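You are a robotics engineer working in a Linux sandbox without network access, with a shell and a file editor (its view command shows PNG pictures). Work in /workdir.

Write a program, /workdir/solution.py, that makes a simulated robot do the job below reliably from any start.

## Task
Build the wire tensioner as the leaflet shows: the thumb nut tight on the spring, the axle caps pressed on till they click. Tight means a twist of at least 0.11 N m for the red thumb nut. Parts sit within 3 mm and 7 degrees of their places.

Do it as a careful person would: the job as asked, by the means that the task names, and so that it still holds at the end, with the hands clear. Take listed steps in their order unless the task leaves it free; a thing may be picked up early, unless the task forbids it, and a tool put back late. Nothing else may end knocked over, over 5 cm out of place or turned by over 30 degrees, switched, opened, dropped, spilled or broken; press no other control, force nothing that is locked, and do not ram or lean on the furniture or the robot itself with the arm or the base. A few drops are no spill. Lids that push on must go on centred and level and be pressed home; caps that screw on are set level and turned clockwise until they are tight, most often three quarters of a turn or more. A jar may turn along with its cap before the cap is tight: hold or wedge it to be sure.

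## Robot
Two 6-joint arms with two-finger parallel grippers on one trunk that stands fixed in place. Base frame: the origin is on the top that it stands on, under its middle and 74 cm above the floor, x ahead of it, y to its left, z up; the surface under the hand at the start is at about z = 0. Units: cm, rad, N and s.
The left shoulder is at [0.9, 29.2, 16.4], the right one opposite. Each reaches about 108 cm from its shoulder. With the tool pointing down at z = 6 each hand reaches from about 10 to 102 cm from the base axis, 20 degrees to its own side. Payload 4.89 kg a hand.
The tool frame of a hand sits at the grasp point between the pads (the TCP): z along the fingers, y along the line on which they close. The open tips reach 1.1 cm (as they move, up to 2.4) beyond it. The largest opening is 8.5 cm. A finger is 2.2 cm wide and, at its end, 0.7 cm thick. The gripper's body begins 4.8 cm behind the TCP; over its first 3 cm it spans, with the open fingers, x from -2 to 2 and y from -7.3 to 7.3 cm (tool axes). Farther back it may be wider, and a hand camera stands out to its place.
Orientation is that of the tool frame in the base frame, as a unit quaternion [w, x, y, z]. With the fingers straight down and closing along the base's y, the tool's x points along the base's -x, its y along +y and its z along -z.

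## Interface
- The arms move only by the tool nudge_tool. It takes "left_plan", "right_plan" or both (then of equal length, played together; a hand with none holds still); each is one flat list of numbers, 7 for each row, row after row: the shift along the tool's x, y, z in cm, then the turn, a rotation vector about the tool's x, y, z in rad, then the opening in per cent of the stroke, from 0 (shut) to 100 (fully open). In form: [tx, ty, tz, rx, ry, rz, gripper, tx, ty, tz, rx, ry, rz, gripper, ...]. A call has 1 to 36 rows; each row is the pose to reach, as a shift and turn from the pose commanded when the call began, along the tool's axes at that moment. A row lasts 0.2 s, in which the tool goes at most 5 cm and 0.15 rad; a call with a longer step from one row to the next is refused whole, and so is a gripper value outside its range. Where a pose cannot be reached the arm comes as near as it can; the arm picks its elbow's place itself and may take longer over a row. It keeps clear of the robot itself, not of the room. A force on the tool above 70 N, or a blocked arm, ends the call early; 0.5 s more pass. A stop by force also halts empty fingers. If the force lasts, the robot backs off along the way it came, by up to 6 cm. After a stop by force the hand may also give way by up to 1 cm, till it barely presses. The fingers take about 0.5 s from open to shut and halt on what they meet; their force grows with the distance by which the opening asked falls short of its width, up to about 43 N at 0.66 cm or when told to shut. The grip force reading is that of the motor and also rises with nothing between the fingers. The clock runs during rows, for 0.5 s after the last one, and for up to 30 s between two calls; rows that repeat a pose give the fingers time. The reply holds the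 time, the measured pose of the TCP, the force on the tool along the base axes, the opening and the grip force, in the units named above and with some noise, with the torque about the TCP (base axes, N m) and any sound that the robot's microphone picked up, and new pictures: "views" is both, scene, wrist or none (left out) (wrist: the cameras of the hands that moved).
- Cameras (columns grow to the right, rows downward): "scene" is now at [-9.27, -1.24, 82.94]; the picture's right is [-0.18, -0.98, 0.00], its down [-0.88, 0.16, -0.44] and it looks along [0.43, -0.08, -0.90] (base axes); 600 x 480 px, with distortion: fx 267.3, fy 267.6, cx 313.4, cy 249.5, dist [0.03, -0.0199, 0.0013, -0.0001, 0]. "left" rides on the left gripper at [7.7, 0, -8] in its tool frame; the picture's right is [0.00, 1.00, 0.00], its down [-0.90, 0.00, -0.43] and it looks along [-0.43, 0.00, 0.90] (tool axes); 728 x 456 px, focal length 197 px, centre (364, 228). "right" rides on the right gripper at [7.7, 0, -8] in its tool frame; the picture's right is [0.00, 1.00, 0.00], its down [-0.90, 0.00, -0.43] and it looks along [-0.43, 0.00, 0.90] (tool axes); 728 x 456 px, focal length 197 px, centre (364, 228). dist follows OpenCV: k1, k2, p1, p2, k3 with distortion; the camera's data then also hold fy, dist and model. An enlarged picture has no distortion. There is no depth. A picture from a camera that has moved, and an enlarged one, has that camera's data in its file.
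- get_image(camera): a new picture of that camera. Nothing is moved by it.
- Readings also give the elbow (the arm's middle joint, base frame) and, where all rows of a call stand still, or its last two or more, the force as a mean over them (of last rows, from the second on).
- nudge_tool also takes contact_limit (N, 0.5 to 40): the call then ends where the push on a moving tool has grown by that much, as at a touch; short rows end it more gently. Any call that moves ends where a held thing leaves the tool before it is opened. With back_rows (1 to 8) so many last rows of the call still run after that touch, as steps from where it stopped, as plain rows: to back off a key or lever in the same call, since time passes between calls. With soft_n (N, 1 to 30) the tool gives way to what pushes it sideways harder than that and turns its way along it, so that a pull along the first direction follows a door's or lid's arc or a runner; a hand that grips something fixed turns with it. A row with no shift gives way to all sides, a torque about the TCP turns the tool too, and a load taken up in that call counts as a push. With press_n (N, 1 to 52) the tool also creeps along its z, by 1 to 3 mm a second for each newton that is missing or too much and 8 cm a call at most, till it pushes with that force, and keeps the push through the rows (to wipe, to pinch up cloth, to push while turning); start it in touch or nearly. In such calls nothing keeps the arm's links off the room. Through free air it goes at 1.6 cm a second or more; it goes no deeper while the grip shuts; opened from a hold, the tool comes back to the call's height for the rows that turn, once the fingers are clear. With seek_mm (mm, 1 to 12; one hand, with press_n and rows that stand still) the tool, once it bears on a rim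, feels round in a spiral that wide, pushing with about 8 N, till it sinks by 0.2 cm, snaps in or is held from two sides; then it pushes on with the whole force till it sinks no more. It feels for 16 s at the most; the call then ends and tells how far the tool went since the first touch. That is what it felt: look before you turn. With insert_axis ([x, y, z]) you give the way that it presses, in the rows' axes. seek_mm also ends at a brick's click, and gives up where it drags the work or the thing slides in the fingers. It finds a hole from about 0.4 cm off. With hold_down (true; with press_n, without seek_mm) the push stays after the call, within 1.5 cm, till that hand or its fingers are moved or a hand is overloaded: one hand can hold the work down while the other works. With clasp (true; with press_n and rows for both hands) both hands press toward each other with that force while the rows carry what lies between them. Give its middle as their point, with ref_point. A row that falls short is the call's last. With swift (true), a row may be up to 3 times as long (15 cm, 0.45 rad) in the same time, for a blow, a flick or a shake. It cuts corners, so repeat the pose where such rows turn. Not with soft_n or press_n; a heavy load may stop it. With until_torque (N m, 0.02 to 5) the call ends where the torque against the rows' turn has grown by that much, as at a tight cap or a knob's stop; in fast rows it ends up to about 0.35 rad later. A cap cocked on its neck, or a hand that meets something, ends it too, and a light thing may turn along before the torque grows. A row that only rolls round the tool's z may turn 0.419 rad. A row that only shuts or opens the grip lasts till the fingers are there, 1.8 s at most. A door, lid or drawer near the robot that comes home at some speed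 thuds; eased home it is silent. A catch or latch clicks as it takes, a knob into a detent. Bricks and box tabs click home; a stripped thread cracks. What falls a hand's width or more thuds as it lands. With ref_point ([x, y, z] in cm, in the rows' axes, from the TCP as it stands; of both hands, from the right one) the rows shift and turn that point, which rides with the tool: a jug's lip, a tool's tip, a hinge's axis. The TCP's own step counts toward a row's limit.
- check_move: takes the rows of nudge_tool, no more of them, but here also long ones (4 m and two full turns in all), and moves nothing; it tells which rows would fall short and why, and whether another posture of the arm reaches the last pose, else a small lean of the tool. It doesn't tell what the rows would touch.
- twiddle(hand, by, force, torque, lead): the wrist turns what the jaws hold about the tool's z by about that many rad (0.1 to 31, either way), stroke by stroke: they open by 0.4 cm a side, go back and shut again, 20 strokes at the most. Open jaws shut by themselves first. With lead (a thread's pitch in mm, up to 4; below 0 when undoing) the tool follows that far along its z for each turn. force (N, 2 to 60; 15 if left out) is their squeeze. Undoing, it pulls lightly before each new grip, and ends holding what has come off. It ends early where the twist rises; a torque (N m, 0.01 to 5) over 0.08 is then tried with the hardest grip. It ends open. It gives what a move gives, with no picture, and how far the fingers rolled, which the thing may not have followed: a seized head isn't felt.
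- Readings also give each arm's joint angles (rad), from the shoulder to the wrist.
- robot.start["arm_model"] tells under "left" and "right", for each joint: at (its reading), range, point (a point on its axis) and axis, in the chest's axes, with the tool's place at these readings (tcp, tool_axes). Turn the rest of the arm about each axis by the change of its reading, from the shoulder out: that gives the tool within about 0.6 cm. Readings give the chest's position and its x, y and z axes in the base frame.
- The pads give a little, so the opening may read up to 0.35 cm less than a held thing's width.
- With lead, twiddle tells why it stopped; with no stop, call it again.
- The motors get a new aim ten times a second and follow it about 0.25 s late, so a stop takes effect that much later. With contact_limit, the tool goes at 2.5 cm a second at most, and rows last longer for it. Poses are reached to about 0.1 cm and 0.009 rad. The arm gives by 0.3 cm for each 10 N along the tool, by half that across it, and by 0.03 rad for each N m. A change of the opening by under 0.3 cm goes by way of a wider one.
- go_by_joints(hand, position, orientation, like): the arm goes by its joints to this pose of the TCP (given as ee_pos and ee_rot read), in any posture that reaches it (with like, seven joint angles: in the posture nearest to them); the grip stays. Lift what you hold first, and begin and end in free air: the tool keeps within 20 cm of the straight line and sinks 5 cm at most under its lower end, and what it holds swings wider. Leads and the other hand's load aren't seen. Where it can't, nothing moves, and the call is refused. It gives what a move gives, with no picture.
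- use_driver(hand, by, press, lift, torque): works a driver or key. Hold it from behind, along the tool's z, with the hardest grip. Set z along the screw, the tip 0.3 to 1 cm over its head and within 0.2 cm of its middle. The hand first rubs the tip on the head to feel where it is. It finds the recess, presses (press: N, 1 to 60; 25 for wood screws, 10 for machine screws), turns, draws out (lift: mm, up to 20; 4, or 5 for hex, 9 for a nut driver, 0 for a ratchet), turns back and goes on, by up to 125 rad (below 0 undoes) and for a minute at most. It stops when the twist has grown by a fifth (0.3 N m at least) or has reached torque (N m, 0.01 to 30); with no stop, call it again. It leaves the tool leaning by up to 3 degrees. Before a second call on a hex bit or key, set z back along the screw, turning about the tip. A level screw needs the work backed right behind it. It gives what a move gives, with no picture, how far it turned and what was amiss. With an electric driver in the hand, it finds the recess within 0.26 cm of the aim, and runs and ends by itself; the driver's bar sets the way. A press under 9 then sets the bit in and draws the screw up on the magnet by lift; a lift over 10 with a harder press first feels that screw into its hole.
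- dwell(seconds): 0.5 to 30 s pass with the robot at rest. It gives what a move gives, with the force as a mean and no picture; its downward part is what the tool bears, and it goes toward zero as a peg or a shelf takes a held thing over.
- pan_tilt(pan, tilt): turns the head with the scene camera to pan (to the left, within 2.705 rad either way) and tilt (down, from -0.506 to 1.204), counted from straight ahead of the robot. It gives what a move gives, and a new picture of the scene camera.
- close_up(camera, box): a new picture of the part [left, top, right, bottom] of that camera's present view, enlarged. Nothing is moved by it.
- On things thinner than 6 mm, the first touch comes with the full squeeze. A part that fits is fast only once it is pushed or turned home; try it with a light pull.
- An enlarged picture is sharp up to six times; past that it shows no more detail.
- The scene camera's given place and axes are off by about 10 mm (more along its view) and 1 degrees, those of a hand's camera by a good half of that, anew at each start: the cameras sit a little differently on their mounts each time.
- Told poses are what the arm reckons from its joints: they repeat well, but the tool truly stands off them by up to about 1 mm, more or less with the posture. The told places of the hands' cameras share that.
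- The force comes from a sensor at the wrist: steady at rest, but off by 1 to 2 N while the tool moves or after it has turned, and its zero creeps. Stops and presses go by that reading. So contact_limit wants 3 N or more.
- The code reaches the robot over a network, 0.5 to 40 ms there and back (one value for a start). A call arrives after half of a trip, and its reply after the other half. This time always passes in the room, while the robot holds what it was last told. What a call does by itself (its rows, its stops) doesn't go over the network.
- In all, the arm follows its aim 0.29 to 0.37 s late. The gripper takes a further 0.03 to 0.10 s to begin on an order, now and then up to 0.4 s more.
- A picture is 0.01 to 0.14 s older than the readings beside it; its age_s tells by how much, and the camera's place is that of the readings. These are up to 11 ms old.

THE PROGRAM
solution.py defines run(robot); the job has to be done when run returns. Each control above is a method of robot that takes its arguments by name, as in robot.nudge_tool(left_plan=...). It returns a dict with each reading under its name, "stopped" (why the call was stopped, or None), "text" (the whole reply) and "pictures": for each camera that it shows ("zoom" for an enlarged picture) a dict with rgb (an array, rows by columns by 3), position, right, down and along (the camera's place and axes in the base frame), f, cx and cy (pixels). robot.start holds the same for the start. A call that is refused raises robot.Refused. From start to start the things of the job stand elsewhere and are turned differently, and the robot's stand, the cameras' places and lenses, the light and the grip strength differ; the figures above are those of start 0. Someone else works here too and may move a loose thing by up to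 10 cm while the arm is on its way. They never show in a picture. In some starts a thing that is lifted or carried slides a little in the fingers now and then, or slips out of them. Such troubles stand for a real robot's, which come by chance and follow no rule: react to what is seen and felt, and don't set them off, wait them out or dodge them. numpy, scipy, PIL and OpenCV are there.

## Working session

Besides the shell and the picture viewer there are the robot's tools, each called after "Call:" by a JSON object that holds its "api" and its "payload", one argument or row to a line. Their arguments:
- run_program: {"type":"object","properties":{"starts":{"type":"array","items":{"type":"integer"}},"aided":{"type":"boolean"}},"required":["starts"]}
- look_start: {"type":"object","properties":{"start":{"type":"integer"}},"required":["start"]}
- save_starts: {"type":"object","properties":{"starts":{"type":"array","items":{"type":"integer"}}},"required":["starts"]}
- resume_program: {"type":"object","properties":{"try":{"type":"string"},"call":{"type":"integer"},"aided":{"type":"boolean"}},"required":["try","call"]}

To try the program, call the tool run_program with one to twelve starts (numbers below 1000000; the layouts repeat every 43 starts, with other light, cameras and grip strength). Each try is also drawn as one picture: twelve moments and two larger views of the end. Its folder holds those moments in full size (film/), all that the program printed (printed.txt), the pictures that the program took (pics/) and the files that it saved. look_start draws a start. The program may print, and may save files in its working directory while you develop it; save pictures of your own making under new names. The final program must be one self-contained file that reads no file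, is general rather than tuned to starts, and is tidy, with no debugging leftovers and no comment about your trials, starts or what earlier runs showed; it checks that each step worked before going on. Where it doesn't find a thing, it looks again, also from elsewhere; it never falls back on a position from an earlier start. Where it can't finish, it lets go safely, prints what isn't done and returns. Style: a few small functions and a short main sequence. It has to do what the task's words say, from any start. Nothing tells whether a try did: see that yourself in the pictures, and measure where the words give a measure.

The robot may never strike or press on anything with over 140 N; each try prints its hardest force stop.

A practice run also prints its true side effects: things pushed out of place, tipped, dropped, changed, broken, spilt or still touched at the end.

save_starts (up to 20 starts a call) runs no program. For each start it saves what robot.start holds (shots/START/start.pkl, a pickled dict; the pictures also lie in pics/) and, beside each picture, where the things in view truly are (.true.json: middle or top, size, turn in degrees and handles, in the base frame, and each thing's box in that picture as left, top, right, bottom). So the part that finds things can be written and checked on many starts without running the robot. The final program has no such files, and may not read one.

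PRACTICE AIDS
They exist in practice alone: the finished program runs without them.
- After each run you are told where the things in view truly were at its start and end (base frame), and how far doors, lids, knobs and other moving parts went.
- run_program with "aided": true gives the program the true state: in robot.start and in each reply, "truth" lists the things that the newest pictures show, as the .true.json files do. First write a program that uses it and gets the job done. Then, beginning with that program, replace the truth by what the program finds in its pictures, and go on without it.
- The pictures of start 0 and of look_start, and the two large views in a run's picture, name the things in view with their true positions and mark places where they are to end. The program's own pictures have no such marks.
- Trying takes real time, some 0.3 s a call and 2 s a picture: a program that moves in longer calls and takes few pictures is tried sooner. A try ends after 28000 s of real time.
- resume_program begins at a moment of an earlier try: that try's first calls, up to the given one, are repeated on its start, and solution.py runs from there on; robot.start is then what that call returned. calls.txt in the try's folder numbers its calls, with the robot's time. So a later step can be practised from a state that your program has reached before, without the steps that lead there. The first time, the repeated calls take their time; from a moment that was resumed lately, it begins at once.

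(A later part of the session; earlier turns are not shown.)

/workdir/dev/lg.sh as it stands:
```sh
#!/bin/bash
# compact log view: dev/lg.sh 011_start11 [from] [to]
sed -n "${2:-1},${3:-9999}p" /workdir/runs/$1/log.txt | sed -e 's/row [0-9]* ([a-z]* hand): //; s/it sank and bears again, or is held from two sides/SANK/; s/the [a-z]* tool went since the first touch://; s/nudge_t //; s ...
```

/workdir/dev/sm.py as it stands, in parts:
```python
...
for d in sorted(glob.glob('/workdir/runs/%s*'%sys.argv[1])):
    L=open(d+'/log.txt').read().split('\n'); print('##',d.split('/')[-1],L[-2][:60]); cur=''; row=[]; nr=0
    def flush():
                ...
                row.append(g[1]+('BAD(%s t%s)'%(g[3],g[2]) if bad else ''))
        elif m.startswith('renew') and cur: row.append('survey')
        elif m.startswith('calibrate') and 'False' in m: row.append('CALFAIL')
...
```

Call:
{"api": "run_program", "payload": {
  "starts": [13,12,43,45,44,49,53,50,54,62],
  "aided": true
}}

```text
start 13: the program ran to its end; ended at 893 s after 467 calls; force stops 0; side effects: none; picture: runs/020_start13/film.png
truly, at the start (base frame, cm): felt pad middle [38.4, 28.2, 0.5], turned -158.0 degrees; felt pad middle [20.9, 14.4, 1.3], turned 44.0 degrees; brake spring middle [12.4, 6.7, 1.7], turned 111.0 degrees; large wire pulley middle [31.8, -40.1, 0.6], turned -110.0 degrees; small wire pulley middle [20.7, -26.9, 1.4], turned 131.0 degrees; wire guide middle [31.7, -1.6, 1.8], turned -35.0 degrees; red thumb nut middle [11.5, -9.2, 0.7], turned -18.0 degrees; axle cap middle [28.4, -34.0, 1.6], turned 77.0 degrees; grease tin middle [61.0, -56.0, 3.0], turned -78.0 degrees; tensioner leaflet middle [46.0, -6.1, 13.3], turned -86.0 degrees; flux tin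 middle [54.0, -64.0, 1.8], turned -78.0 degrees; varnish tin middle [59.0, 47.0, 6.0], turned -78.0 degrees; pulley board middle [22.0, -27.5, 1.1], turned -90.0 degrees
truly, at the end (base frame, cm): felt pad middle [23.2, -3.0, 2.6], turned 161.0 degrees; felt pad middle [23.2, -2.9, 3.5], turned 35.0 degrees; pressure disc middle [23.2, -2.9, 4.6], turned 148.0 degrees; brake spring middle [23.2, -2.9, 6.1], turned 93.0 degrees; large wire pulley middle [20.1, -8.2, 3.0], turned -75.0 degrees; small wire pulley middle [24.2, -11.5, 3.0], turned 120.0 degrees; wire guide middle [19.4, 0.6, 3.4], turned -89.0 degrees; red thumb nut middle [23.2, -2.9, 7.6], turned -137.0 degrees; axle cap middle [24.2, -11.5, 4.5], turned 78.0 degrees; axle cap middle [20.1, -8.2, 4.5], turned 117.0 degrees; tensioner leaflet middle [46.0, -6.1, 13.3], turned -86.0 degrees; tensioner plate middle [21.9, -5.9, 4.1], turned -89.0 degrees; brake board middle [20.2, 14.2, 0.8], turned -92.0 degrees; pulley board middle [22.0, -27.5, 1.1], turned -90.0 degrees
the wire tensioner is built

start 12: the program ran to its end; ended at 732 s after 385 calls; force stops 0; side effects: none; picture: runs/020_start12/film.png
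truly, at the start (base frame, cm): felt pad middle [21.7, 37.5, 0.5], turned -163.0 degrees; felt pad middle [17.0, 0.6, 0.5], turned -85.0 degrees; pressure disc middle [15.6, 22.1, 0.6], turned -176.0 degrees; brake spring middle [35.1, 0.9, 0.9], turned -42.0 degrees; large wire pulley middle [41.2, -28.9, 0.6], turned -75.0 degrees; small wire pulley middle [9.7, -14.1, 0.6], turned 71.0 degrees; wire guide middle [30.9, -14.9, 2.6], turned -33.0 degrees; red thumb nut middle [46.2, 25.2, 0.7], turned -159.0 degrees; axle cap middle [34.0, -29.6, 1.6], turned 177.0 degrees; axle cap middle [32.5, -24.9, 1.6], turned 56.0 degrees; tensioner leaflet middle [51.6, -1.1, 13.3], turned -80.0 degrees; brake board middle [27.0, 20.5, 0.8], turned -90.0 degrees; pulley board middle [27.0, -22.5, 1.1], turned -90.0 degrees; varnish tin middle [64.0, 52.0, 6.0], turned -78.0 degrees; grease tin middle [66.0, -51.0, 3.0], turned -78.0 degrees; tensioner plate middle [27.0, -1.0, 4.1], turned -90.0 degrees
truly, at the end (base frame, cm): felt pad middle [28.4, 2.2, 2.6], turned 179.0 degrees; felt pad middle [28.3, 2.1, 3.5], turned -101.0 degrees; pressure disc middle [28.4, 2.1, 4.6], turned 167.0 degrees; brake spring middle [28.3, 2.2, 6.1], turned -39.0 degrees; large wire pulley middle [25.2, -3.1, 3.0], turned -126.0 degrees; small wire pulley middle [29.2, -6.5, 3.0], turned 161.0 degrees; wire guide middle [24.5, 5.7, 3.4], turned -91.0 degrees; red thumb nut middle [28.4, 2.1, 7.6], turned 127.0 degrees; axle cap middle [29.2, -6.5, 4.5], turned -173.0 degrees; axle cap middle [25.2, -3.1, 4.5], turned 63.0 degrees; tensioner plate middle [27.0, -0.9, 4.1], turned -89.0 degrees; tensioner leaflet middle [51.6, -1.1, 13.3], turned -80.0 degrees; pulley board middle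 [27.0, -22.5, 1.1], turned -90.0 degrees; brake board middle [27.0, 20.5, 0.8], turned -90.0 degrees
the wire tensioner is built

start 43: the program ran to its end; ended at 1503 s after 811 calls; force stops 0; side effects: none; picture: runs/020_start43/film.png
truly, at the start (base frame, cm): felt pad middle [25.3, 31.4, 1.3], turned -178.0 degrees; felt pad middle [14.8, 30.5, 0.9], turned 4.0 degrees; pressure disc middle [48.1, 27.8, 0.6], turned -47.0 degrees; brake spring middle [38.2, 2.9, 0.9], turned 117.0 degrees; large wire pulley middle [16.5, -27.9, 1.2], turned 49.0 degrees; small wire pulley middle [21.8, -16.5, 1.4], turned 126.0 degrees; wire guide middle [27.7, -21.6, 2.6], turned 92.0 degrees; red thumb nut middle [16.9, 4.6, 0.7], turned 128.0 degrees; axle cap middle [20.1, -38.7, 0.8], turned 71.0 degrees; axle cap middle [23.6, -38.8, 0.8], turned -38.0 degrees; tensioner leaflet middle [53.1, -2.6, 13.3], turned -97.0 degrees; pulley board middle [25.9, -20.8, 1.1], turned -91.0 degrees; grease tin middle [66.0, -51.0, 3.0], turned -78.0 degrees; tensioner plate middle [27.0, -1.0, 4.1], turned -90.0 degrees
truly, at the end (base frame, cm): felt pad middle [28.3, 2.1, 3.5], turned 165.0 degrees; felt pad middle [28.3, 2.1, 2.6], turned -34.0 degrees; pressure disc middle [28.3, 2.0, 4.6], turned -93.0 degrees; brake spring middle [28.2, 2.0, 6.1], turned 90.0 degrees; large wire pulley middle [25.2, -3.1, 3.0], turned 39.0 degrees; small wire pulley middle [29.2, -6.5, 3.0], turned 92.0 degrees; wire guide middle [24.5, 5.7, 3.4], turned 91.0 degrees; red thumb nut middle [28.3, 2.1, 7.6], turned 107.0 degrees; axle cap middle [25.2, -3.1, 4.5], turned 83.0 degrees; axle cap middle [29.2, -6.5, 4.5], turned -16.0 degrees; tensioner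 plate middle [27.0, -0.9, 4.1], turned -89.0 degrees; tensioner leaflet middle [53.1, -2.6, 13.3], turned -97.0 degrees; pulley board middle [25.9, -20.8, 1.1], turned -91.0 degrees; brake board middle [25.3, 21.9, 0.8], turned -86.0 degrees
setback: there is no way to the pressure disc
setback: there is no way to the pressure disc
setback: there is no way to the pressure disc
setback: there is no way to the pressure disc
setback: there is no way to the pressure disc
setback: there is no way to the pressure disc
setback: there is no way to the pressure disc
setback: no wire guide is to be seen
the wire tensioner is built

start 45: the program ran to its end; ended at 1099 s after 596 calls; force stops 0; side effects: none; picture: runs/020_start45/film.png
truly, at the start (base frame, cm): felt pad middle [26.7, 27.3, 1.3], turned 99.0 degrees; felt pad middle [38.2, 28.3, 0.5], turned 59.0 degrees; pressure disc middle [26.1, 15.7, 1.4], turned -32.0 degrees; brake spring middle [11.5, 19.5, 0.9], turned 93.0 degrees; large wire pulley middle [22.2, -16.7, 1.4], turned -3.0 degrees; small wire pulley middle [37.2, -27.7, 1.1], turned 135.0 degrees; wire guide middle [31.2, -29.7, 2.6], turned 158.0 degrees; red thumb nut middle [7.7, 7.5, 0.7], turned -20.0 degrees; axle cap middle [14.0, -9.2, 0.8], turned 53.0 degrees; axle cap middle [12.1, -4.2, 0.8], turned -123.0 degrees; tensioner leaflet middle [53.8, 0.3, 13.3], turned -93.0 degrees; pulley board middle [26.8, -24.6, 1.1], turned -75.0 degrees; grease tin middle [66.0, -51.0, 3.0], turned -78.0 degrees; brake board middle [27.0, 20.5, 0.8], turned -90.0 degrees; tensioner plate middle [27.0, -1.0, 4.1], turned -90.0 degrees; flux tin middle [59.0, -59.0, 1.8], turned -78.0 degrees
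truly, at the end (base frame, cm): felt pad middle [28.5, 2.0, 3.5], turned 112.0 degrees; felt pad middle [28.5, 1.9, 2.6], turned 50.0 degrees; pressure disc middle [28.5, 2.0, 4.6], turned 38.0 degrees; brake spring middle [28.5, 2.0, 6.1], turned 65.0 degrees; large wire pulley middle [25.3, -3.2, 3.0], turned -53.0 degrees; small wire pulley middle [29.3, -6.6, 3.0], turned 135.0 degrees; wire guide middle [24.7, 5.6, 3.4], turned 91.0 degrees; red thumb nut middle [28.5, 2.0, 7.6], turned -80.0 degrees; axle cap middle [25.3, -3.2, 4.5], turned 56.0 degrees; axle cap middle [29.3, -6.6, 4.5], turned -130.0 degrees; tensioner plate middle [27.1, -1.0, 4.1], turned -90.0 degrees; tensioner leaflet middle [53.8, 0.3, 13.3], turned -93.0 degrees; brake board middle [27.0, 20.5, 0.8], turned -90.0 degrees
setback: the wire guide is not held as it should be
setback: the right arm did not get there: stopped in row 7 (right hand): the held thing left the tool; the commanded pose is now the measured one
the wire tensioner is built

start 44: the program ran to its end; ended at 804 s after 429 calls; force stops 0; side effects: none; picture: runs/020_start44/film.png
truly, at the start (base frame, cm): felt pad middle [20.6, 27.1, 1.3], turned 140.0 degrees; felt pad middle [-4.1, 16.6, 0.5], turned 20.0 degrees; pressure disc middle [25.8, 12.8, 1.4], turned 143.0 degrees; brake spring middle [19.3, 12.2, 1.7], turned 35.0 degrees; large wire pulley middle [24.7, -40.4, 0.6], turned -180.0 degrees; small wire pulley middle [10.8, -25.1, 1.4], turned 161.0 degrees; wire guide middle [20.9, -18.1, 2.6], turned 81.0 degrees; red thumb nut middle [-0.6, -8.3, 0.7], turned -137.0 degrees; axle cap middle [28.6, -30.4, 0.8], turned 92.0 degrees; axle cap middle [4.0, -25.9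, 0.8], turned -124.0 degrees; tensioner leaflet middle [43.5, 1.2, 13.3], turned -97.0 degrees; grease tin middle [56.0, -51.0, 3.0], turned -78.0 degrees; flux tin middle [49.0, -59.0, 1.8], turned -78.0 degrees; pulley board middle [16.8, -23.6, 1.1], turned -89.0 degrees
truly, at the end (base frame, cm): felt pad middle [18.5, 2.0, 2.6], turned 133.0 degrees; felt pad middle [18.5, 2.1, 3.5], turned -2.0 degrees; pressure disc middle [18.4, 2.0, 4.6], turned -176.0 degrees; brake spring middle [18.5, 2.0, 6.1], turned 26.0 degrees; large wire pulley middle [15.2, -3.2, 3.0], turned -159.0 degrees; small wire pulley middle [19.2, -6.6, 3.0], turned 105.0 degrees; wire guide middle [14.7, 5.6, 3.4], turned 90.0 degrees; red thumb nut middle [18.4, 2.0, 7.6], turned -174.0 degrees; axle cap middle [19.2, -6.6, 4.5], turned 70.0 degrees; axle cap middle [15.2, -3.2, 4.5], turned -105.0 degrees; tensioner leaflet middle [43.5, 1.2, 13.3], turned -97.0 degrees; tensioner plate middle [17.0, -1.0, 4.1], turned -90.0 degrees; pulley board middle [16.8, -23.6, 1.1], turned -89.0 degrees; brake board middle [19.2, 21.9, 0.8], turned -87.0 degrees
setback: the fingers did not shut on the pressure disc as they should
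the wire tensioner is built

start 49: the program ran to its end; ended at 806 s after 442 calls; force stops 0; side effects: none; picture: runs/020_start49/film.png
truly, at the start (base frame, cm): felt pad middle [29.1, 34.4, 1.3], turned -9.0 degrees; felt pad middle [18.1, 21.5, 1.1], turned -167.0 degrees; pressure disc middle [15.4, 13.0, 0.6], turned -121.0 degrees; brake spring middle [16.6, 31.4, 0.9], turned 149.0 degrees; large wire pulley middle [34.3, -21.3, 1.4], turned -152.0 degrees; small wire pulley middle [36.7, 12.6, 0.6], turned -75.0 degrees; wire guide middle [24.1, -23.7, 2.6], turned -123.0 degrees; red thumb nut middle [46.5, 34.0, 0.7], turned -163.0 degrees; axle cap middle [43.7, -29.4, 0.8], turned -108.0 degrees; axle cap middle [10.6, 0.9, 0.8], turned -90.0 degrees; tensioner leaflet middle [51.0, 8.3, 13.3], turned -89.0 degrees; grease tin middle [66.0, -41.0, 3.0], turned -78.0 degrees; flux tin middle [59.0, -49.0, 1.8], turned -78.0 degrees; brake board middle [27.0, 30.5, 0.8], turned -90.0 degrees; tensioner plate middle [27.0, 9.0, 4.1], turned -90.0 degrees
truly, at the end (base frame, cm): felt pad middle [28.4, 12.1, 3.5], turned -33.0 degrees; felt pad middle [28.3, 12.1, 2.6], turned 177.0 degrees; pressure disc middle [28.4, 12.1, 4.6], turned -131.0 degrees; brake spring middle [28.4, 12.0, 6.1], turned 130.0 degrees; large wire pulley middle [25.2, 6.9, 3.0], turned -111.0 degrees; small wire pulley middle [29.2, 3.5, 3.0], turned -97.0 degrees; wire guide middle [24.5, 15.6, 3.4], turned -89.0 degrees; red thumb nut middle [28.3, 12.1, 7.6], turned 135.0 degrees; axle cap middle [29.2, 3.5, 4.5], turned -55.0 degrees; axle cap middle [25.2, 6.8, 4.5], turned -60.0 degrees; tensioner plate middle [27.0, 9.1, 4.1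], turned -90.0 degrees; tensioner leaflet middle [51.0, 8.3, 13.3], turned -89.0 degrees; pulley board middle [27.0, -13.3, 1.1], turned -76.0 degrees; brake board middle [27.0, 30.5, 0.8], turned -90.0 degrees
the wire tensioner is built

start 53: the program ran to its end; ended at 923 s after 511 calls; force stops 0; side effects: none; picture: runs/020_start53/film.png
truly, at the start (base frame, cm): felt pad middle [11.0, 17.6, 1.3], turned -1.0 degrees; pressure disc middle [27.1, 30.5, 1.4], turned -45.0 degrees; brake spring middle [19.9, 27.7, 1.7], turned 82.0 degrees; large wire pulley middle [24.7, -27.7, 1.4], turned 106.0 degrees; small wire pulley middle [5.5, -17.8, 0.6], turned 146.0 degrees; wire guide middle [9.0, 1.8, 1.8], turned -4.0 degrees; red thumb nut middle [37.3, 36.3, 0.7], turned -21.0 degrees; axle cap middle [18.2, -32.3, 0.8], turned 92.0 degrees; axle cap middle [38.6, -16.8, 0.8], turned -92.0 degrees; tensioner leaflet middle [45.7, 6.6, 13.3], turned -91.0 degrees; grease tin middle [61.0, -46.0, 3.0], turned -78.0 degrees; varnish tin middle [59.0, 57.0, 6.0], turned -78.0 degrees; pulley board middle [22.0, -17.5, 1.1], turned -90.0 degrees; flux tin middle [54.0, -54.0, 1.8], turned -78.0 degrees
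truly, at the end (base frame, cm): felt pad middle [23.4, 7.1, 2.6], turned -14.0 degrees; felt pad middle [23.4, 7.1, 3.5], turned -124.0 degrees; pressure disc middle [23.4, 7.1, 4.6], turned -54.0 degrees; brake spring middle [23.3, 7.0, 6.1], turned 67.0 degrees; large wire pulley middle [20.2, 1.8, 3.0], turned 76.0 degrees; small wire pulley middle [24.2, -1.5, 3.0], turned 71.0 degrees; wire guide middle [19.5, 10.7, 3.4], turned 91.0 degrees; red thumb nut middle [23.3, 7.1, 7.6], turned -94.0 degrees; axle cap middle [20.2, 1.9, 4.5], turned 120.0 degrees; axle cap middle [24.2, -1.5, 4.5], turned -89.0 degrees; tensioner leaflet middle [45.7, 6.6, 13.3], turned -91.0 degrees; tensioner plate middle [22.0, 4.1, 4.1], turned -89.0 degrees; pulley board middle [22.0, -17.5, 1.1], turned -90.0 degrees
setback: the wire guide has been moved
setback: the right arm did not get there: stopped in row 6 (right hand): the held thing left the tool; the commanded pose is now the measured one
setback: the right arm did not get there: stopped in row 12 (right hand): the held thing left the tool; the commanded pose is now the measured one
the wire tensioner is built

start 50: the program ran to its end; ended at 1201 s after 687 calls; force stops 0; side effects: none; picture: runs/020_start50/film.png
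truly, at the start (base frame, cm): felt pad middle [14.6, 29.9, 0.5], turned 73.0 degrees; felt pad middle [38.5, 29.0, 0.5], turned 4.0 degrees; pressure disc middle [10.9, -8.8, 0.6], turned -128.0 degrees; brake spring middle [15.3, 16.6, 0.9], turned -25.0 degrees; large wire pulley middle [29.2, -38.6, 0.6], turned 124.0 degrees; small wire pulley middle [34.3, -13.6, 1.4], turned 109.0 degrees; wire guide middle [10.7, -17.5, 1.8], turned -68.0 degrees; red thumb nut middle [32.0, 29.3, 1.5], turned -57.0 degrees; axle cap middle [48.1, -27.8, 0.8], turned 8.0 degrees; axle cap middle [23.4, -11.5, 0.7], turned 2.0 degrees; tensioner leaflet middle [51.9, 1.1, 13.3], turned -83.0 degrees; flux tin middle [59.0, -59.0, 1.8], turned -78.0 degrees; grease tin middle [66.0, -51.0, 3.0], turned -78.0 degrees; pulley board middle [27.0, -22.5, 1.1], turned -90.0 degrees; tensioner plate middle [27.0, -1.0, 4.1], turned -90.0 degrees
truly, at the end (base frame, cm): felt pad middle [28.4, 2.2, 3.5], turned 44.0 degrees; felt pad middle [28.4, 2.2, 2.6], turned -11.0 degrees; pressure disc middle [28.4, 2.2, 4.6], turned -145.0 degrees; brake spring middle [28.5, 2.3, 6.1], turned -42.0 degrees; large wire pulley middle [25.3, -3.0, 3.0], turned 148.0 degrees; small wire pulley middle [29.3, -6.4, 3.0], turned 59.0 degrees; wire guide middle [24.6, 5.8, 3.4], turned -89.0 degrees; red thumb nut middle [28.4, 2.2, 7.6], turned -149.0 degrees; axle cap middle [25.3, -3.0, 4.5], turned 44.0 degrees; axle cap middle [29.3, -6.4, 4.5], turned 82.0 degrees; tensioner plate middle [27.1, -0.8, 4.1], turned -89.0 degrees; tensioner leaflet middle [51.9, 1.1, 13.3], turned -83.0 degrees; brake board middle [27.0, 20.5, 0.8], turned -90.0 degrees; pulley board middle [27.0, -22.5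, 1.1], turned -90.0 degrees
setback: the wire guide does not sit in its place
setback: there is no way to take the wire guide
setback: the thumb nut does not go on
setback: the axle cap does not sit in its place
the wire tensioner is built

start 54: the program ran to its end; ended at 831 s after 479 calls; force stops 0; side effects: none; picture: runs/020_start54/film.png
truly, at the start (base frame, cm): felt pad middle [26.9, 35.9, 1.1], turned 101.0 degrees; felt pad middle [35.1, 24.3, 1.3], turned 111.0 degrees; pressure disc middle [13.5, 15.9, 0.6], turned 73.0 degrees; brake spring middle [17.6, 3.0, 0.9], turned 68.0 degrees; large wire pulley middle [23.6, -22.9, 1.4], turned -102.0 degrees; small wire pulley middle [2.5, -15.7, 0.6], turned 11.0 degrees; wire guide middle [34.2, -30.3, 0.5], turned -108.0 degrees; red thumb nut middle [37.0, 9.8, 0.7], turned -2.0 degrees; axle cap middle [36.3, -13.7, 1.6], turned 137.0 degrees; axle cap middle [25.8, -29.4, 0.8], turned 175.0 degrees; tensioner leaflet middle [52.5, 3.1, 13.3], turned -89.0 degrees; grease tin middle [66.0, -46.0, 3.0], turned -78.0 degrees; flux tin middle [59.0, -54.0, 1.8], turned -78.0 degrees; tensioner plate middle [27.0, 4.0, 4.1], turned -90.0 degrees; brake board middle [27.0, 25.5, 0.8], turned -90.0 degrees
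truly, at the end (base frame, cm): felt pad middle [28.4, 7.0, 3.5], turned 84.0 degrees; felt pad middle [28.3, 7.0, 2.6], turned 106.0 degrees; pressure disc middle [28.3, 7.0, 4.6], turned 58.0 degrees; brake spring middle [28.3, 7.0, 6.1], turned 62.0 degrees; large wire pulley middle [25.2, 1.8, 3.0], turned -81.0 degrees; small wire pulley middle [29.2, -1.6, 3.0], turned 116.0 degrees; wire guide middle [24.6, 10.6, 3.4], turned -90.0 degrees; red thumb nut middle [28.4, 7.0, 7.6], turned -13.0 degrees; axle cap middle [25.2, 1.8, 4.5], turned 142.0 degrees; axle cap middle [29.2, -1.6, 4.5], turned -174.0 degrees; tensioner plate middle [27.0, 4.0, 4.1], turned -90.0 degrees; tensioner leaflet middle [52.5, 3.1, 13.3], turned -89.0 degrees; pulley board middle [29.1, -16.0, 1.1], turned -91.0 degrees
setback: the right arm did not get there: stopped in row 6 (right hand): the held thing left the tool; the commanded pose is now the measured one
setback: the spring is not held as it should be
the wire tensioner is built

start 62: the program ran to its end; ended at 811 s after 447 calls; force stops 0; side effects: none; picture: runs/020_start62/film.png
truly, at the start (base frame, cm): felt pad middle [12.7, 6.1, 0.5], turned -40.0 degrees; felt pad middle [26.6, 25.0, 1.3], turned -13.0 degrees; pressure disc middle [25.9, 18.3, 1.4], turned -169.0 degrees; large wire pulley middle [13.9, -8.2, 0.6], turned 139.0 degrees; small wire pulley middle [32.5, -19.7, 1.4], turned 137.0 degrees; wire guide middle [27.8, -20.6, 2.6], turned 93.0 degrees; red thumb nut middle [12.3, 22.4, 0.7], turned 86.0 degrees; axle cap middle [21.4, -25.0, 1.6], turned 61.0 degrees; axle cap middle [25.4, -32.5, 0.7], turned -174.0 degrees; tensioner leaflet middle [51.8, -2.1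, 13.3], turned -97.0 degrees; grease tin middle [66.0, -51.0, 3.0], turned -78.0 degrees; flux tin middle [59.0, -59.0, 1.8], turned -78.0 degrees; tensioner plate middle [27.0, -1.0, 4.1], turned -90.0 degrees; brake board middle [27.0, 20.5, 0.8], turned -90.0 degrees
truly, at the end (base frame, cm): felt pad middle [28.4, 2.0, 2.6], turned -63.0 degrees; felt pad middle [28.4, 2.0, 3.5], turned -38.0 degrees; pressure disc middle [28.4, 2.0, 4.6], turned 174.0 degrees; brake spring middle [28.4, 1.9, 6.1], turned 53.0 degrees; large wire pulley middle [25.2, -3.2, 3.0], turned 123.0 degrees; small wire pulley middle [29.2, -6.6, 3.0], turned 167.0 degrees; wire guide middle [24.6, 5.6, 3.4], turned 91.0 degrees; red thumb nut middle [28.4, 2.0, 7.6], turned 44.0 degrees; axle cap middle [25.2, -3.2, 4.5], turned 72.0 degrees; axle cap middle [29.2, -6.6, 4.5], turned -27.0 degrees; tensioner plate middle [27.0, -1.0, 4.1], turned -90.0 degrees; tensioner leaflet middle [51.8, -2.1, 13.3], turned -97.0 degrees; pulley board middle [28.4, -21.7, 1.1], turned -93.0 degrees; brake board middle [27.0, 20.5, 0.8], turned -90.0 degrees
setback: the felt pad has been moved
the wire tensioner is built
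```

```bash
cd /workdir && python3 dev/sm.py 020 | cut -c1-260; grep -n "MESS" runs/020_*/log.txt
```

```text
## 020_start12 385  731 END done 10 real 1300 pics 120
     >L >R
    96 guide 0.33 f-0.1/0.50
    121 pad 0.66 f0.05/0.53
    145 pad 0.69 f-0.15/0.51
    172 disc 0.50 f0.05/0.58
    200 spring 0.51 f-0.2/0.51
    225 nut 0.72 >L 0.67 p15/l14 f0.6/0.71 f0.4/0.75 f0.15/0.76 f0.05/0.71
    281 pulley 0.61 f0.0/0.67
    305 pulley 0.51 f-0.05/0.66
    330 cap 0.58 snap f0.05/0.63
    356 cap 0.59 snap f0.05/0.64
## 020_start13 467  892 END done 10 real 1600 pics 141
     >L >R
    96 guide 0.38 f-0.05/0.43
    123 pad 0.65 >L 0.68 f-0.05/0.54
    160 pad 0.61 >R 0.62 fNone/0.35 fNone/0.37 fNone/0.35
    208 disc 0.53 fNone/0.36 fNone/0.38 fNone/0.38
    246 spring 0.54 f-0.2/0.45
    270 nut 0.67 f0.55/0.70 f0.3/0.66 f0.05/0.67 f0.05/0.71
    312 pulley 0.60 >L 0.61 f0.1/0.65
    348 pulley 0.62 f0.05/0.66
    373 cap 0.67 ('left', 9) p164/l15 0.53 p61/l29 plate0.43 plate0.40 f0.15/0.48 f0.15/0.65 snap f0.0/0.65
    438 cap 0.60 snap f0.0/0.65
## 020_start43 811 1502 END done 10 real 2399 pics 230
runs/020_start43/log.txt:37:255  501 MESS pressure disc False
runs/020_start43/log.txt:43:277  543 MESS spring True
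runs/020_start45/log.txt:16:131  231 MESS pressure disc True
runs/020_start45/log.txt:22:154  281 MESS wire guide TrueTraceback (most recent call last):
  File "/workdir/dev/sm.py", line 31, in <module>
    k=[x for x in f if cur.split()[-1] in x]
                       ~~~~~~~~~~~^^^^
IndexError: list index out of range
```

```bash
cd /workdir && sed -i "s/cur=''; row/cur='0 setup'; row/; s/elif m.startswith('renew') and cur:/elif m.startswith('renew') and cur!='0 setup':/" dev/sm.py && for s in 43 44 45 49 50 53 54 62; do python3 dev/sm.py 020_start$s | cut -c1-260; done
```

```text
## 020_start43 811 1502 END done 10 real 2399 pics 230
    0 setup >L >R none >L none 
        !!115 pick_up : there is no way to the pressure disc none >R none 
        !!139 pick_up : there is no way to the pressure disc none >L none 
        !!161 pick_up : there is no way to the pressure disc none >R none 
        !!185 pick_up : there is no way to the pressure disc none >L none 
        !!207 pick_up : there is no way to the pressure disc none >R none 
        !!230 pick_up : there is no way to the pressure disc none >L none 
        !!252 pick_up : there is no way to the pressure disc none p30/l30
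    277 guide 0.17 0.25 survey survey 0.24 >R survey survey 0.35 >L none none >R survey survey >L none none none none >R survey survey none 0.33 0.17BAD(FALSE t0) >L 
        !!506 fetch/inspect : no wire guide is to be seen
    509 guide fNone/0.26 0.24 f-0.1/0.46
    544 pad >R 0.71 p15/l7 f0.0/0.47
    578 pad 0.69 f-0.2/0.45
    603 disc 0.47 >L 0.56 f-0.1/0.48
    643 spring 0.32 p59/l30 plate0.33 f-0.2/0.60
    669 nut 0.67 f0.55/0.71 f0.35/0.78 f0.0/0.73
    706 pulley 0.66 f0.0/0.70
    730 pulley 0.61 f-0.05/0.68
    755 cap 0.67 snap f0.1/0.62
    782 cap 0.61 snap f-0.05/0.64
## 020_start44 429  803 END done 10 real 1554 pics 131
    0 setup >L >R
    96 guide 0.24 seek fNone/0.41 f-0.1/0.43 f-0.15/0.42
    133 pad 0.63 f-0.15/0.51
    160 pad 0.65 p15/l15 seek fNone/0.39 fNone/0.38 fNone/0.37
    197 disc 0.28BAD(err [0.19 0.21 0.49] true tilt 0 t19) 
        !!211 fetch/pick_up : the fingers did not shut on the pressure disc as they should
    214 disc fNone/0.20 0.47 p0/l16 f0.2/0.47
    250 spring 0.48 f0.2/0.50
    275 nut 0.63 f0.65/0.73 f0.3/0.68 f0.0/0.69 f0.0/0.70
    318 pulley >L 0.60 f-0.05/0.66
    348 pulley 0.60 f0.0/0.66
    373 cap 0.57 snap f0.1/0.62
    400 cap 0.60 snap f-0.05/0.62
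## 020_start45 596 1098 END done 10 real 1983 pics 164
    0 setup >L >R none >L none p59/l60 none p45/l44
    154 guide 0.54 >R 0.46 
        !!180 fetch/pick_up/measure_held : the wire guide is not held as it should be
    183 guide fNone/0.29 0.47 0.41 ('right', 14) held0.95/0.43 p119/l29 0.26 ('right', 9) p179/l0 0.43 p58/l29 f-0.2/0.43
    267 pad 0.67 seek f0.05/0.44
    294 pad 0.54 seek fNone/0.35 fNone/0.36 fNone/0.36
    331 disc 0.37 ('right', 8) p117/l60 0.46 f0.05/0.44
    380 spring 0.47 f-0.1/0.54
    407 nut 0.68 f0.65/0.75 f0.25/0.70 f0.05/0.71 f0.05/0.72
    449 pulley 0.53 seek f-0.05/0.66
    476 pulley 0.55 p13/l12 f0.05/0.68
    504 cap 0.58 held0.49/0.44 seek snap f0.05/0.63
    533 cap 0.61 LOST 
        !!551 put_on/carry_over/travel : the right arm did not get there: stopped in row 7 (right hand): the held thing left the tool; the commanded pose is now the measured one
    554 cap fNone/0.36 0.63 0.56 snap f0.1/0.62
## 020_start49 442  805 END done 10 real 1433 pics 137
    0 setup >L >R
    96 guide none none survey survey >L 0.33 held0.32/0.41 f-0.1/0.44
    160 pad >R 0.72 p0/l25 f0.0/0.50
    190 pad 0.62 fNone/0.38 fNone/0.39 fNone/0.36
    227 disc 0.48 f0.0/0.46
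    254 spring 0.52 held0.37/0.46 f-0.2/0.52
    280 nut >L 0.68 p15/l14 f0.65/0.76 f0.35/0.75 f0.0/0.71
    325 pulley 0.54 f0.0/0.62
    350 pulley 0.56 f0.0/0.67
    375 cap 0.64 p15/l15 snap f0.0/0.62
    402 cap 0.57 >R 0.59 snap f0.05/0.63
## 020_start50 687 1201 END done 10 real 2232 pics 189
    0 setup >L >R
    96 guide >L 0.39 held0.69/0.40 fNone/0.30 fNone/0.25 
        !!137 make_fast : the wire guide does not sit in its place
    140 guide fNone/0.25 0.45BAD(err [ 0.09  0.18 -0.81] true tilt 120 t90) 0.33BAD(err [ 0.04  0.25 -0.81] true tilt 120 t89) 
        !!159 fetch/best_way : there is no way to take the wire guide
    162 guide fNone/0.23 0.38BAD(err [ 0.04  0.12 -0.81] true tilt 120 t90) ('left', 8) held0.07/0.21 p106/l14 held0.06/0.20 0.51 >R 0.51 p59/l29 f-0.15/0.44
    233 pad 0.69 seek f-0.05/0.53
    259 pad 0.66 fNone/0.42 fNone/0.41 fNone/0.40
    296 disc 0.48 seek f0.05/0.48
    323 spring 0.45 fNone/0.42 f-0.05/0.46 fNone/0.33
    361 nut 0.66 seek seek seek 
        !!403 put_on : the thumb nut does not go on
    414 nut fNone/0.07 0.61 seek f0.65/0.74 f0.25/0.68 f0.0/0.69 f0.0/0.70
    466 pulley >L 0.60 f0.0/0.64
    496 pulley 0.58 f0.05/0.68
    521 cap 0.62 >R 0.63 snap f0.15/0.65
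    562 cap 0.45BAD(err [0.07 0.23 0.24] true tilt 90 t20) held0.37/0.39 p14/l7 SEEK? SEEK? fNone/0.29 fNone/0.32 
        !!609 make_fast : the axle cap does not sit in its place
    612 cap fNone/0.32 0.52BAD(err [0.12 0.2  0.05] true tilt 134 t152) 0.56BAD(err [ 0.1   0.03 -0.  ] true tilt 134 t140) ('right', 8) p134/l20 0.57 p59/l29 plate0.40 plate0.38 f0.15/0.46 f0.1/0.66 snap f0.0/0.67
## 020_start53 511  922 END done 10 real 1587 pics 150
    0 setup >L >R
    96 guide 0.38 
        !!105 fetch/pick_up : the wire guide has been moved
    108 guide fNone/0.27 0.39 LOST 
        !!131 fetch/pick_up : the right arm did not get there: stopped in row 6 (right hand): the held thing left the tool; the commanded pose is now the measured one
    134 guide fNone/0.27 0.45BAD(err [0.15 0.37 0.  ] true tilt 0 t0) 0.40 >L 0.38 p15/l15 f0.0/0.48
    187 pad >R 0.67 seek f-0.15/0.54
    219 pad 0.65 p30/l30 LOST 
        !!236 put_on/carry_over/travel : the right arm did not get there: stopped in row 12 (right hand): the held thing left the tool; the commanded pose is now the measured one
    239 pad fNone/0.24 0.72 0.70 p1/l15 fNone/0.37 fNone/0.35 fNone/0.35
    288 disc 0.48 fNone/0.42 fNone/0.42 fNone/0.39
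    323 spring 0.47 fNone/0.36 fNone/0.32 f-0.2/0.55
    358 nut >L 0.71 f0.65/0.76 f0.35/0.64 f0.05/0.64 f0.0/0.74
    405 pulley 0.47 p14/l11 f0.05/0.71
    431 pulley 0.53 f0.0/0.65
    456 cap 0.63 snap f0.0/0.64
    482 cap 0.65 p14/l15 snap f0.0/0.61
## 020_start54 479  830 END done 10 real 1463 pics 144
    0 setup >L >R
    96 guide 0.23BAD(err [-0.6   0.27  0.05] true tilt 90 t90) none 0.46 0.53 LOST 
        !!132 fetch/pick_up : the right arm did not get there: stopped in row 6 (right hand): the held thing left the tool; the commanded pose is now the measured one
    135 guide fNone/0.29 0.55 0.52 p58/l30 fNone/0.42 f-0.1/0.54 f-0.15/0.52
    184 pad 0.68 f-0.1/0.48
    209 pad 0.69 p15/l13 f-0.1/0.51
    236 disc 0.46 f-0.2/0.50
    261 spring 0.49 
        !!275 fetch/pick_up/measure_held : the spring is not held as it should be
    278 spring fNone/0.09 0.46BAD(err [ 0.07 -0.16  0.16] true tilt 0 t18) 0.44 fNone/0.39 fNone/0.40 f-0.15/0.56
    325 nut 0.67 f0.6/0.77 f0.25/0.68 f0.0/0.68 f0.0/0.70
    366 pulley >L 0.56 f0.0/0.64
    396 pulley 0.63 p14/l14 f0.0/0.65
    423 cap 0.62 snap f0.0/0.63
    450 cap 0.62 snap f0.0/0.64
## 020_start62 447  811 END done 10 real 1427 pics 138
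    0 setup >L >R
    96 guide 0.28 f0.1/0.44
    121 pad 0.66 f-0.05/0.51
    145 pad 0.59 
        !!155 fetch/pick_up : the felt pad has been moved
    158 pad fNone/0.29 0.61 0.61 fNone/0.36 fNone/0.36 fNone/0.41
    208 disc 0.48 f0.05/0.53
    233 spring 0.52 p15/l15 f-0.2/0.52
    259 nut 0.68 f0.6/0.68 f0.3/0.68 f0.05/0.68 f0.05/0.71
    300 pulley 0.59 f0.0/0.70
    325 pulley 0.52 f0.15/0.64
    350 cap >L 0.56 snap f0.05/0.61
    382 cap 0.56 ('left', 8) p91/l0 0.59 p61/l29 plate0.44 plate0.43 f0.15/0.50 f0.1/0.62 snap f-0.05/0.62
```

```bash
cd /workdir && W=330 dev/lg.sh 020_start43 1 200 | grep -n "renew\|=====\|!!" | grep -i "guide" | sed -e 's/ | /\n        /g' | grep -i "guide" | cut -c1-170 | head -50
```

```text
44:277 543 ===== wire guide real 839
        wire guide 0.17 [27.7 -21.6 2.6] tilt 0 err [0.03 0.02 0. ] tt 0
        wire guide 0.25 [27.7 -21.5 2.6] tilt 0 err [-0.02 0.07 0. ] tt 0
        wire guide 0.33 [27.7 
        wire guide 0.24 [27.7 -21.6 2.6] tilt 0 err [0.03 -0.01 0. ] tt 0
        wire guide 0.33 [27.5
        wire guide 0.35 [27.5 -21.7 2.6] tilt 0 err [-0.16 -0.11 0. ] tt 0
        wire guide 0.42 [27.5 -21.
        wire guide 0.32 [27.5
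        wire guide 0.33 [27.6 -21.7 2.6] tilt 0 err [-0.15 -0.07 0. ] tt 0
        wire guide 0.17 [37.5 4.5 1.8] tilt 0 FALSE
76:506 920 !! TROUBLE in build/fetch/inspect : no wire guide is to be seen
77:509 927 ===== wire guide real 1432
80:525 949 renew #38 inspect 9.0s wire guide 0.24 [27.7 -21.6 2.6] tilt 0 err [0.03 -0.01 0. ] tt 0
```

```bash
cd /workdir && W=200 dev/lg.sh 020_start50 5 60; echo ...; W=200 dev/lg.sh 020_start50 1 400 | sed -n '/thumb nut real/,/large pulley real/p' | head -40
```

```text
 55 104 use right
 80 147 calibrate right True [26.59 -0.1 0.18] [27.07 -0.89 0. ] -1.572 [-0.49 0.56 0.32] tip -0.04
 84 154 furniture [([27.1, 20.6], -90, 0.52), ([27.0, -22.4], -90, 0.58), ([52.0, 1.1], -83, 0.68)]
 96 164 renew #1 survey 12.2s felt pad 0.71 [38.6 29.1 0.4] tilt 0 err [0.06 0.15 -0.06] tt 0 | felt pad 0.70 [14.7 30.1 0.4] tilt 0 err [0.06 0.16 -0.06] tt 0 | thumb nut 0.68 [32. 29.4 1.4] tilt 0 e
 96 164 ===== wire guide real 355
102 183 use left
108 191 renew #2 inspect 5.4s pressure disc 0.48 [10.9 -8.8 0.6] tilt 0 err [-0.04 0.05 0. ] tt 0 | wire guide 0.39 [10.8 -17.6 1.8] tilt 0 err [0.08 -0.07 0. ] tt 0
108 191 way ('left', 0) 0.6s
116 205 held 0.69 [-0.32 0.01 0.59] [-0. 0.01 -0. ] 0.40 pic 35
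116 205 pick (([-0.31, 0.01, 2.65]), 'pitch 0', 'lean 0', 'gap', 2.03, 30.9)
119 209 held 0.11 [-0.04 -0. -0.01] [-0. 0.04 -0. ] 0.45 pic 36
120 209 plate [0.02 -0.01] 0.000 0.60 pic 37
122 212 touch [24.65, 6.11, 6.83]
122 212 in wire guide foot 0.80 post-part [0.02 -0. -0. ]
127 218 plate [0. -0.02] 0.001 0.58 pic 38
128 218 foot None 0.30 pic 39
131 220 plate [-0.02 -0. ] -0.001 0.57 pic 40
132 220 foot None 0.25 pic 41
137 228 !! TROUBLE in build/make_fast : the wire guide does not sit in its place
140 233 ===== wire guide real 460
143 234 plate [0.02 0.02] 0.000 0.58 pic 42
144 234 foot None 0.25 pic 43
152 244 renew #3 inspect 4.0s axle cap 0.61 [23.5 -11.3 1. ] tilt 16 err [0.14 0.16 0.33] tt 90 | wire guide 0.45 [24.6 4.4 2.1] tilt 90 err [0.09 0.18 -0.81] tt 120 | pressure disc 0.45 [12. -7.5 1.8
159 256 renew #4 inspect 1.4s wire guide 0.33 [24.5 4.4 2.1] tilt 89 err [0.04 0.25 -0.81] tt 120
159 256 !! TROUBLE in build/fetch/best_way : there is no way to take the wire guide
162 264 ===== wire guide real 502
165 266 plate [-0.03 0.01] -0.000 0.52 pic 47
166 266 foot None 0.23 pic 48
178 283 renew #5 inspect 1.9s wire guide 0.38 [24.5 4.3 2.1] tilt 90 err [0.04 0.12 -0.81] tt 120
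178 283 way ('left', 8) 3.3s
186 297 held 0.07 [-0.04 0. -0. ] [-0. 0.02 0. ] 0.21 pic 52
186 297 pick (([0.64, 0. , 2.15]), 'pitch 106', 'lean 14', 'gap', 1.99, 31.2)
189 300 held 0.06 [-0.03 0.01 -0. ] [-0. 0.02 -0. ] 0.20 pic 53
190 304 touch [30.03, 16.02, 3.48]
200 318 renew #6 inspect 1.9s wire guide 0.51 [29.7 16.4 1.4] tilt 90 err [0.01 0. 0.05] tt 90
200 318 way ('right', 0) 1.1s
206 338 use right
212 345 renew #7 inspect 1.4s wire guide 0.51 [29.7 16.5 1.4] tilt 90 err [-0.01 0.09 0.05] tt 90
212 345 way ('right', 0) 1.4s
221 363 held 0.06 [0.04 0.01 0. ] [0. 0.01 -0. ] 0.38 pic 59
221 363 pick (([-0.6 , 0.01, 2.92]), 'pitch 59', 'lean 29', 'gap', 1.99, 31.2)
224 367 held 0.07 [0.05 0.01 0.01] [-0. -0.01 0. ] 0.47 pic 60
225 367 plate [-0.02 -0.01] 0.001 0.56 pic 61
227 370 touch [24.68, 7.89, 6.49]
228 372 in wire guide foot 0.43 post-part [-0.05 -0.04 -0.08]
232 377 plate [0.02 0.03] 0.000 0.55 pic 62
233 377 foot -0.15 0.44 pic 63
233 377 ===== felt pad real 667
239 386 renew #8 inspect 0.8s thumb nut 0.71 [32. 29.4 1.4] tilt 0 err [0.02 0.14 -0.07] tt 0 | felt pad 0.69 [38.6 29.1 0.4] tilt 0 err [0.07 0.15 -0.06] tt 0
239 386 way ('right', 0) 1.5s
247 398 held 0.07 [-0.06 0.01 0.03] [0. -0. 0.] 0.48 pic 67
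247 398 pick (([-0.07, 0.01, 2.07]), 'pitch 0', 'lean 0', 'gap', 3.33, 30.5)
250 402 held 0.03 [-0.01 -0. 0.03] [0. -0. -0.] 0.45 pic 68
251 402 plate [-0. -0.02] -0.001 0.57 pic 69
253 405 touch [28.45, 2.13, 10.53]
255 414 seek SANK [-0.07, -0.12, -5.78] [28.37, 1.99, 4.69]
...
361 556 ===== thumb nut real 975
368 566 renew #12 inspect 0.4s thumb nut 0.66 [32. 29.4 1.4] tilt 0 err [0.03 0.13 -0.07] tt 0
368 566 way ('right', 0) 1.0s
376 578 held 0.04 [0.01 0.01 0.02] [-0. 0.01 -0. ] 0.60 pic 107
376 578 pick (([0.06, 0.01, 2. ]), 'pitch 0', 'lean 0', 'gap', 2.36, 30.8)
379 582 held 0.18 [0.17 -0. 0.03] [0. -0.01 -0. ] 0.55 pic 108
380 582 plate [0.01 -0. ] -0.000 0.58 pic 109
382 584 touch [28.64, 2.06, 11.08]
384 592 seek SANK [-0.1, -0.05, -0.5] [28.48, 2.01, 10.48]
388 594 held 0.04 [0.03 -0. 0.01] [0. 0. -0.] 0.55 pic 110
389 594 plate [0.01 0.09] 0.007 0.60 pic 111
391 597 touch [28.63, 2.13, 11.08]
393 605 seek SANK [-0.13, -0.03, -0.41] [28.46, 2.1, 10.57]
397 608 held 0.09 [0.08 -0.01 0.01] [0. 0.01 -0. ] 0.52 pic 112
398 608 plate [-0.06 0.05] 0.005 0.60 pic 113
400 610 touch [28.67, 2.25, 11.23]
402 616 seek SANK [-0.2, -0.13, -0.6] [28.48, 2.15, 10.63]
403 618 !! TROUBLE in build/put_on : the thumb nut does not go on
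407 622 held 0.05 [0.04 -0.01 0.01] [0. -0.01 0. ] 0.51 pic 114
408 625 touch [24.32, 16.03, 3.93]
414 634 ===== thumb nut real 1145
417 636 plate [0.03 0.06] 0.003 0.59 pic 115
418 636 foot None 0.07 pic 116
430 655 renew #13 inspect 0.4s thumb nut 0.61 [24.2 16.1 1.4] tilt 0 err [0.03 0.12 -0.07] tt 0
430 655 way ('right', 0) 1.0s
438 667 held 0.12 [-0.1 0.01 -0.03] [0. 0.02 0. ] 0.71 pic 120
438 667 pick (([-0.1 , 0.01, 1.9 ]), 'pitch 1', 'lean 0', 'gap', 2.36, 31.1)
441 670 held 0.02 [0.01 0. -0.01] [-0. 0.01 0. ] 0.65 pic 121
442 670 plate [-0. 0.01] 0.001 0.55 pic 122
444 672 touch [28.56, 2.3, 10.57]
446 681 seek SANK [-0.09, -0.06, -0.47] [28.45, 2.24, 10.04]
446 681 in thumb nut foot 0.52 post-part [0.04 -0.11 -0. ]
451 686 plate [0.03 0.01] -0.003 0.58 pic 123
452 686 foot 0.65 0.74 pic 124
455 753 plate [0.01 -0.01] -0.000 0.56 pic 125
456 753 foot 0.25 0.68 pic 126
459 816 plate [-0.02 0.02] -0.000 0.58 pic 127
460 816 foot 0.0 0.69 pic 128
462 842 twiddle ['hand', 'by', 'force', 'torque', 'lead'] the twist at the wrist rose to the torque asked for [28.37, 2.29, 9.68]
463 842 plate [0.02 -0. ] -0.002 0.54 pic 129
```

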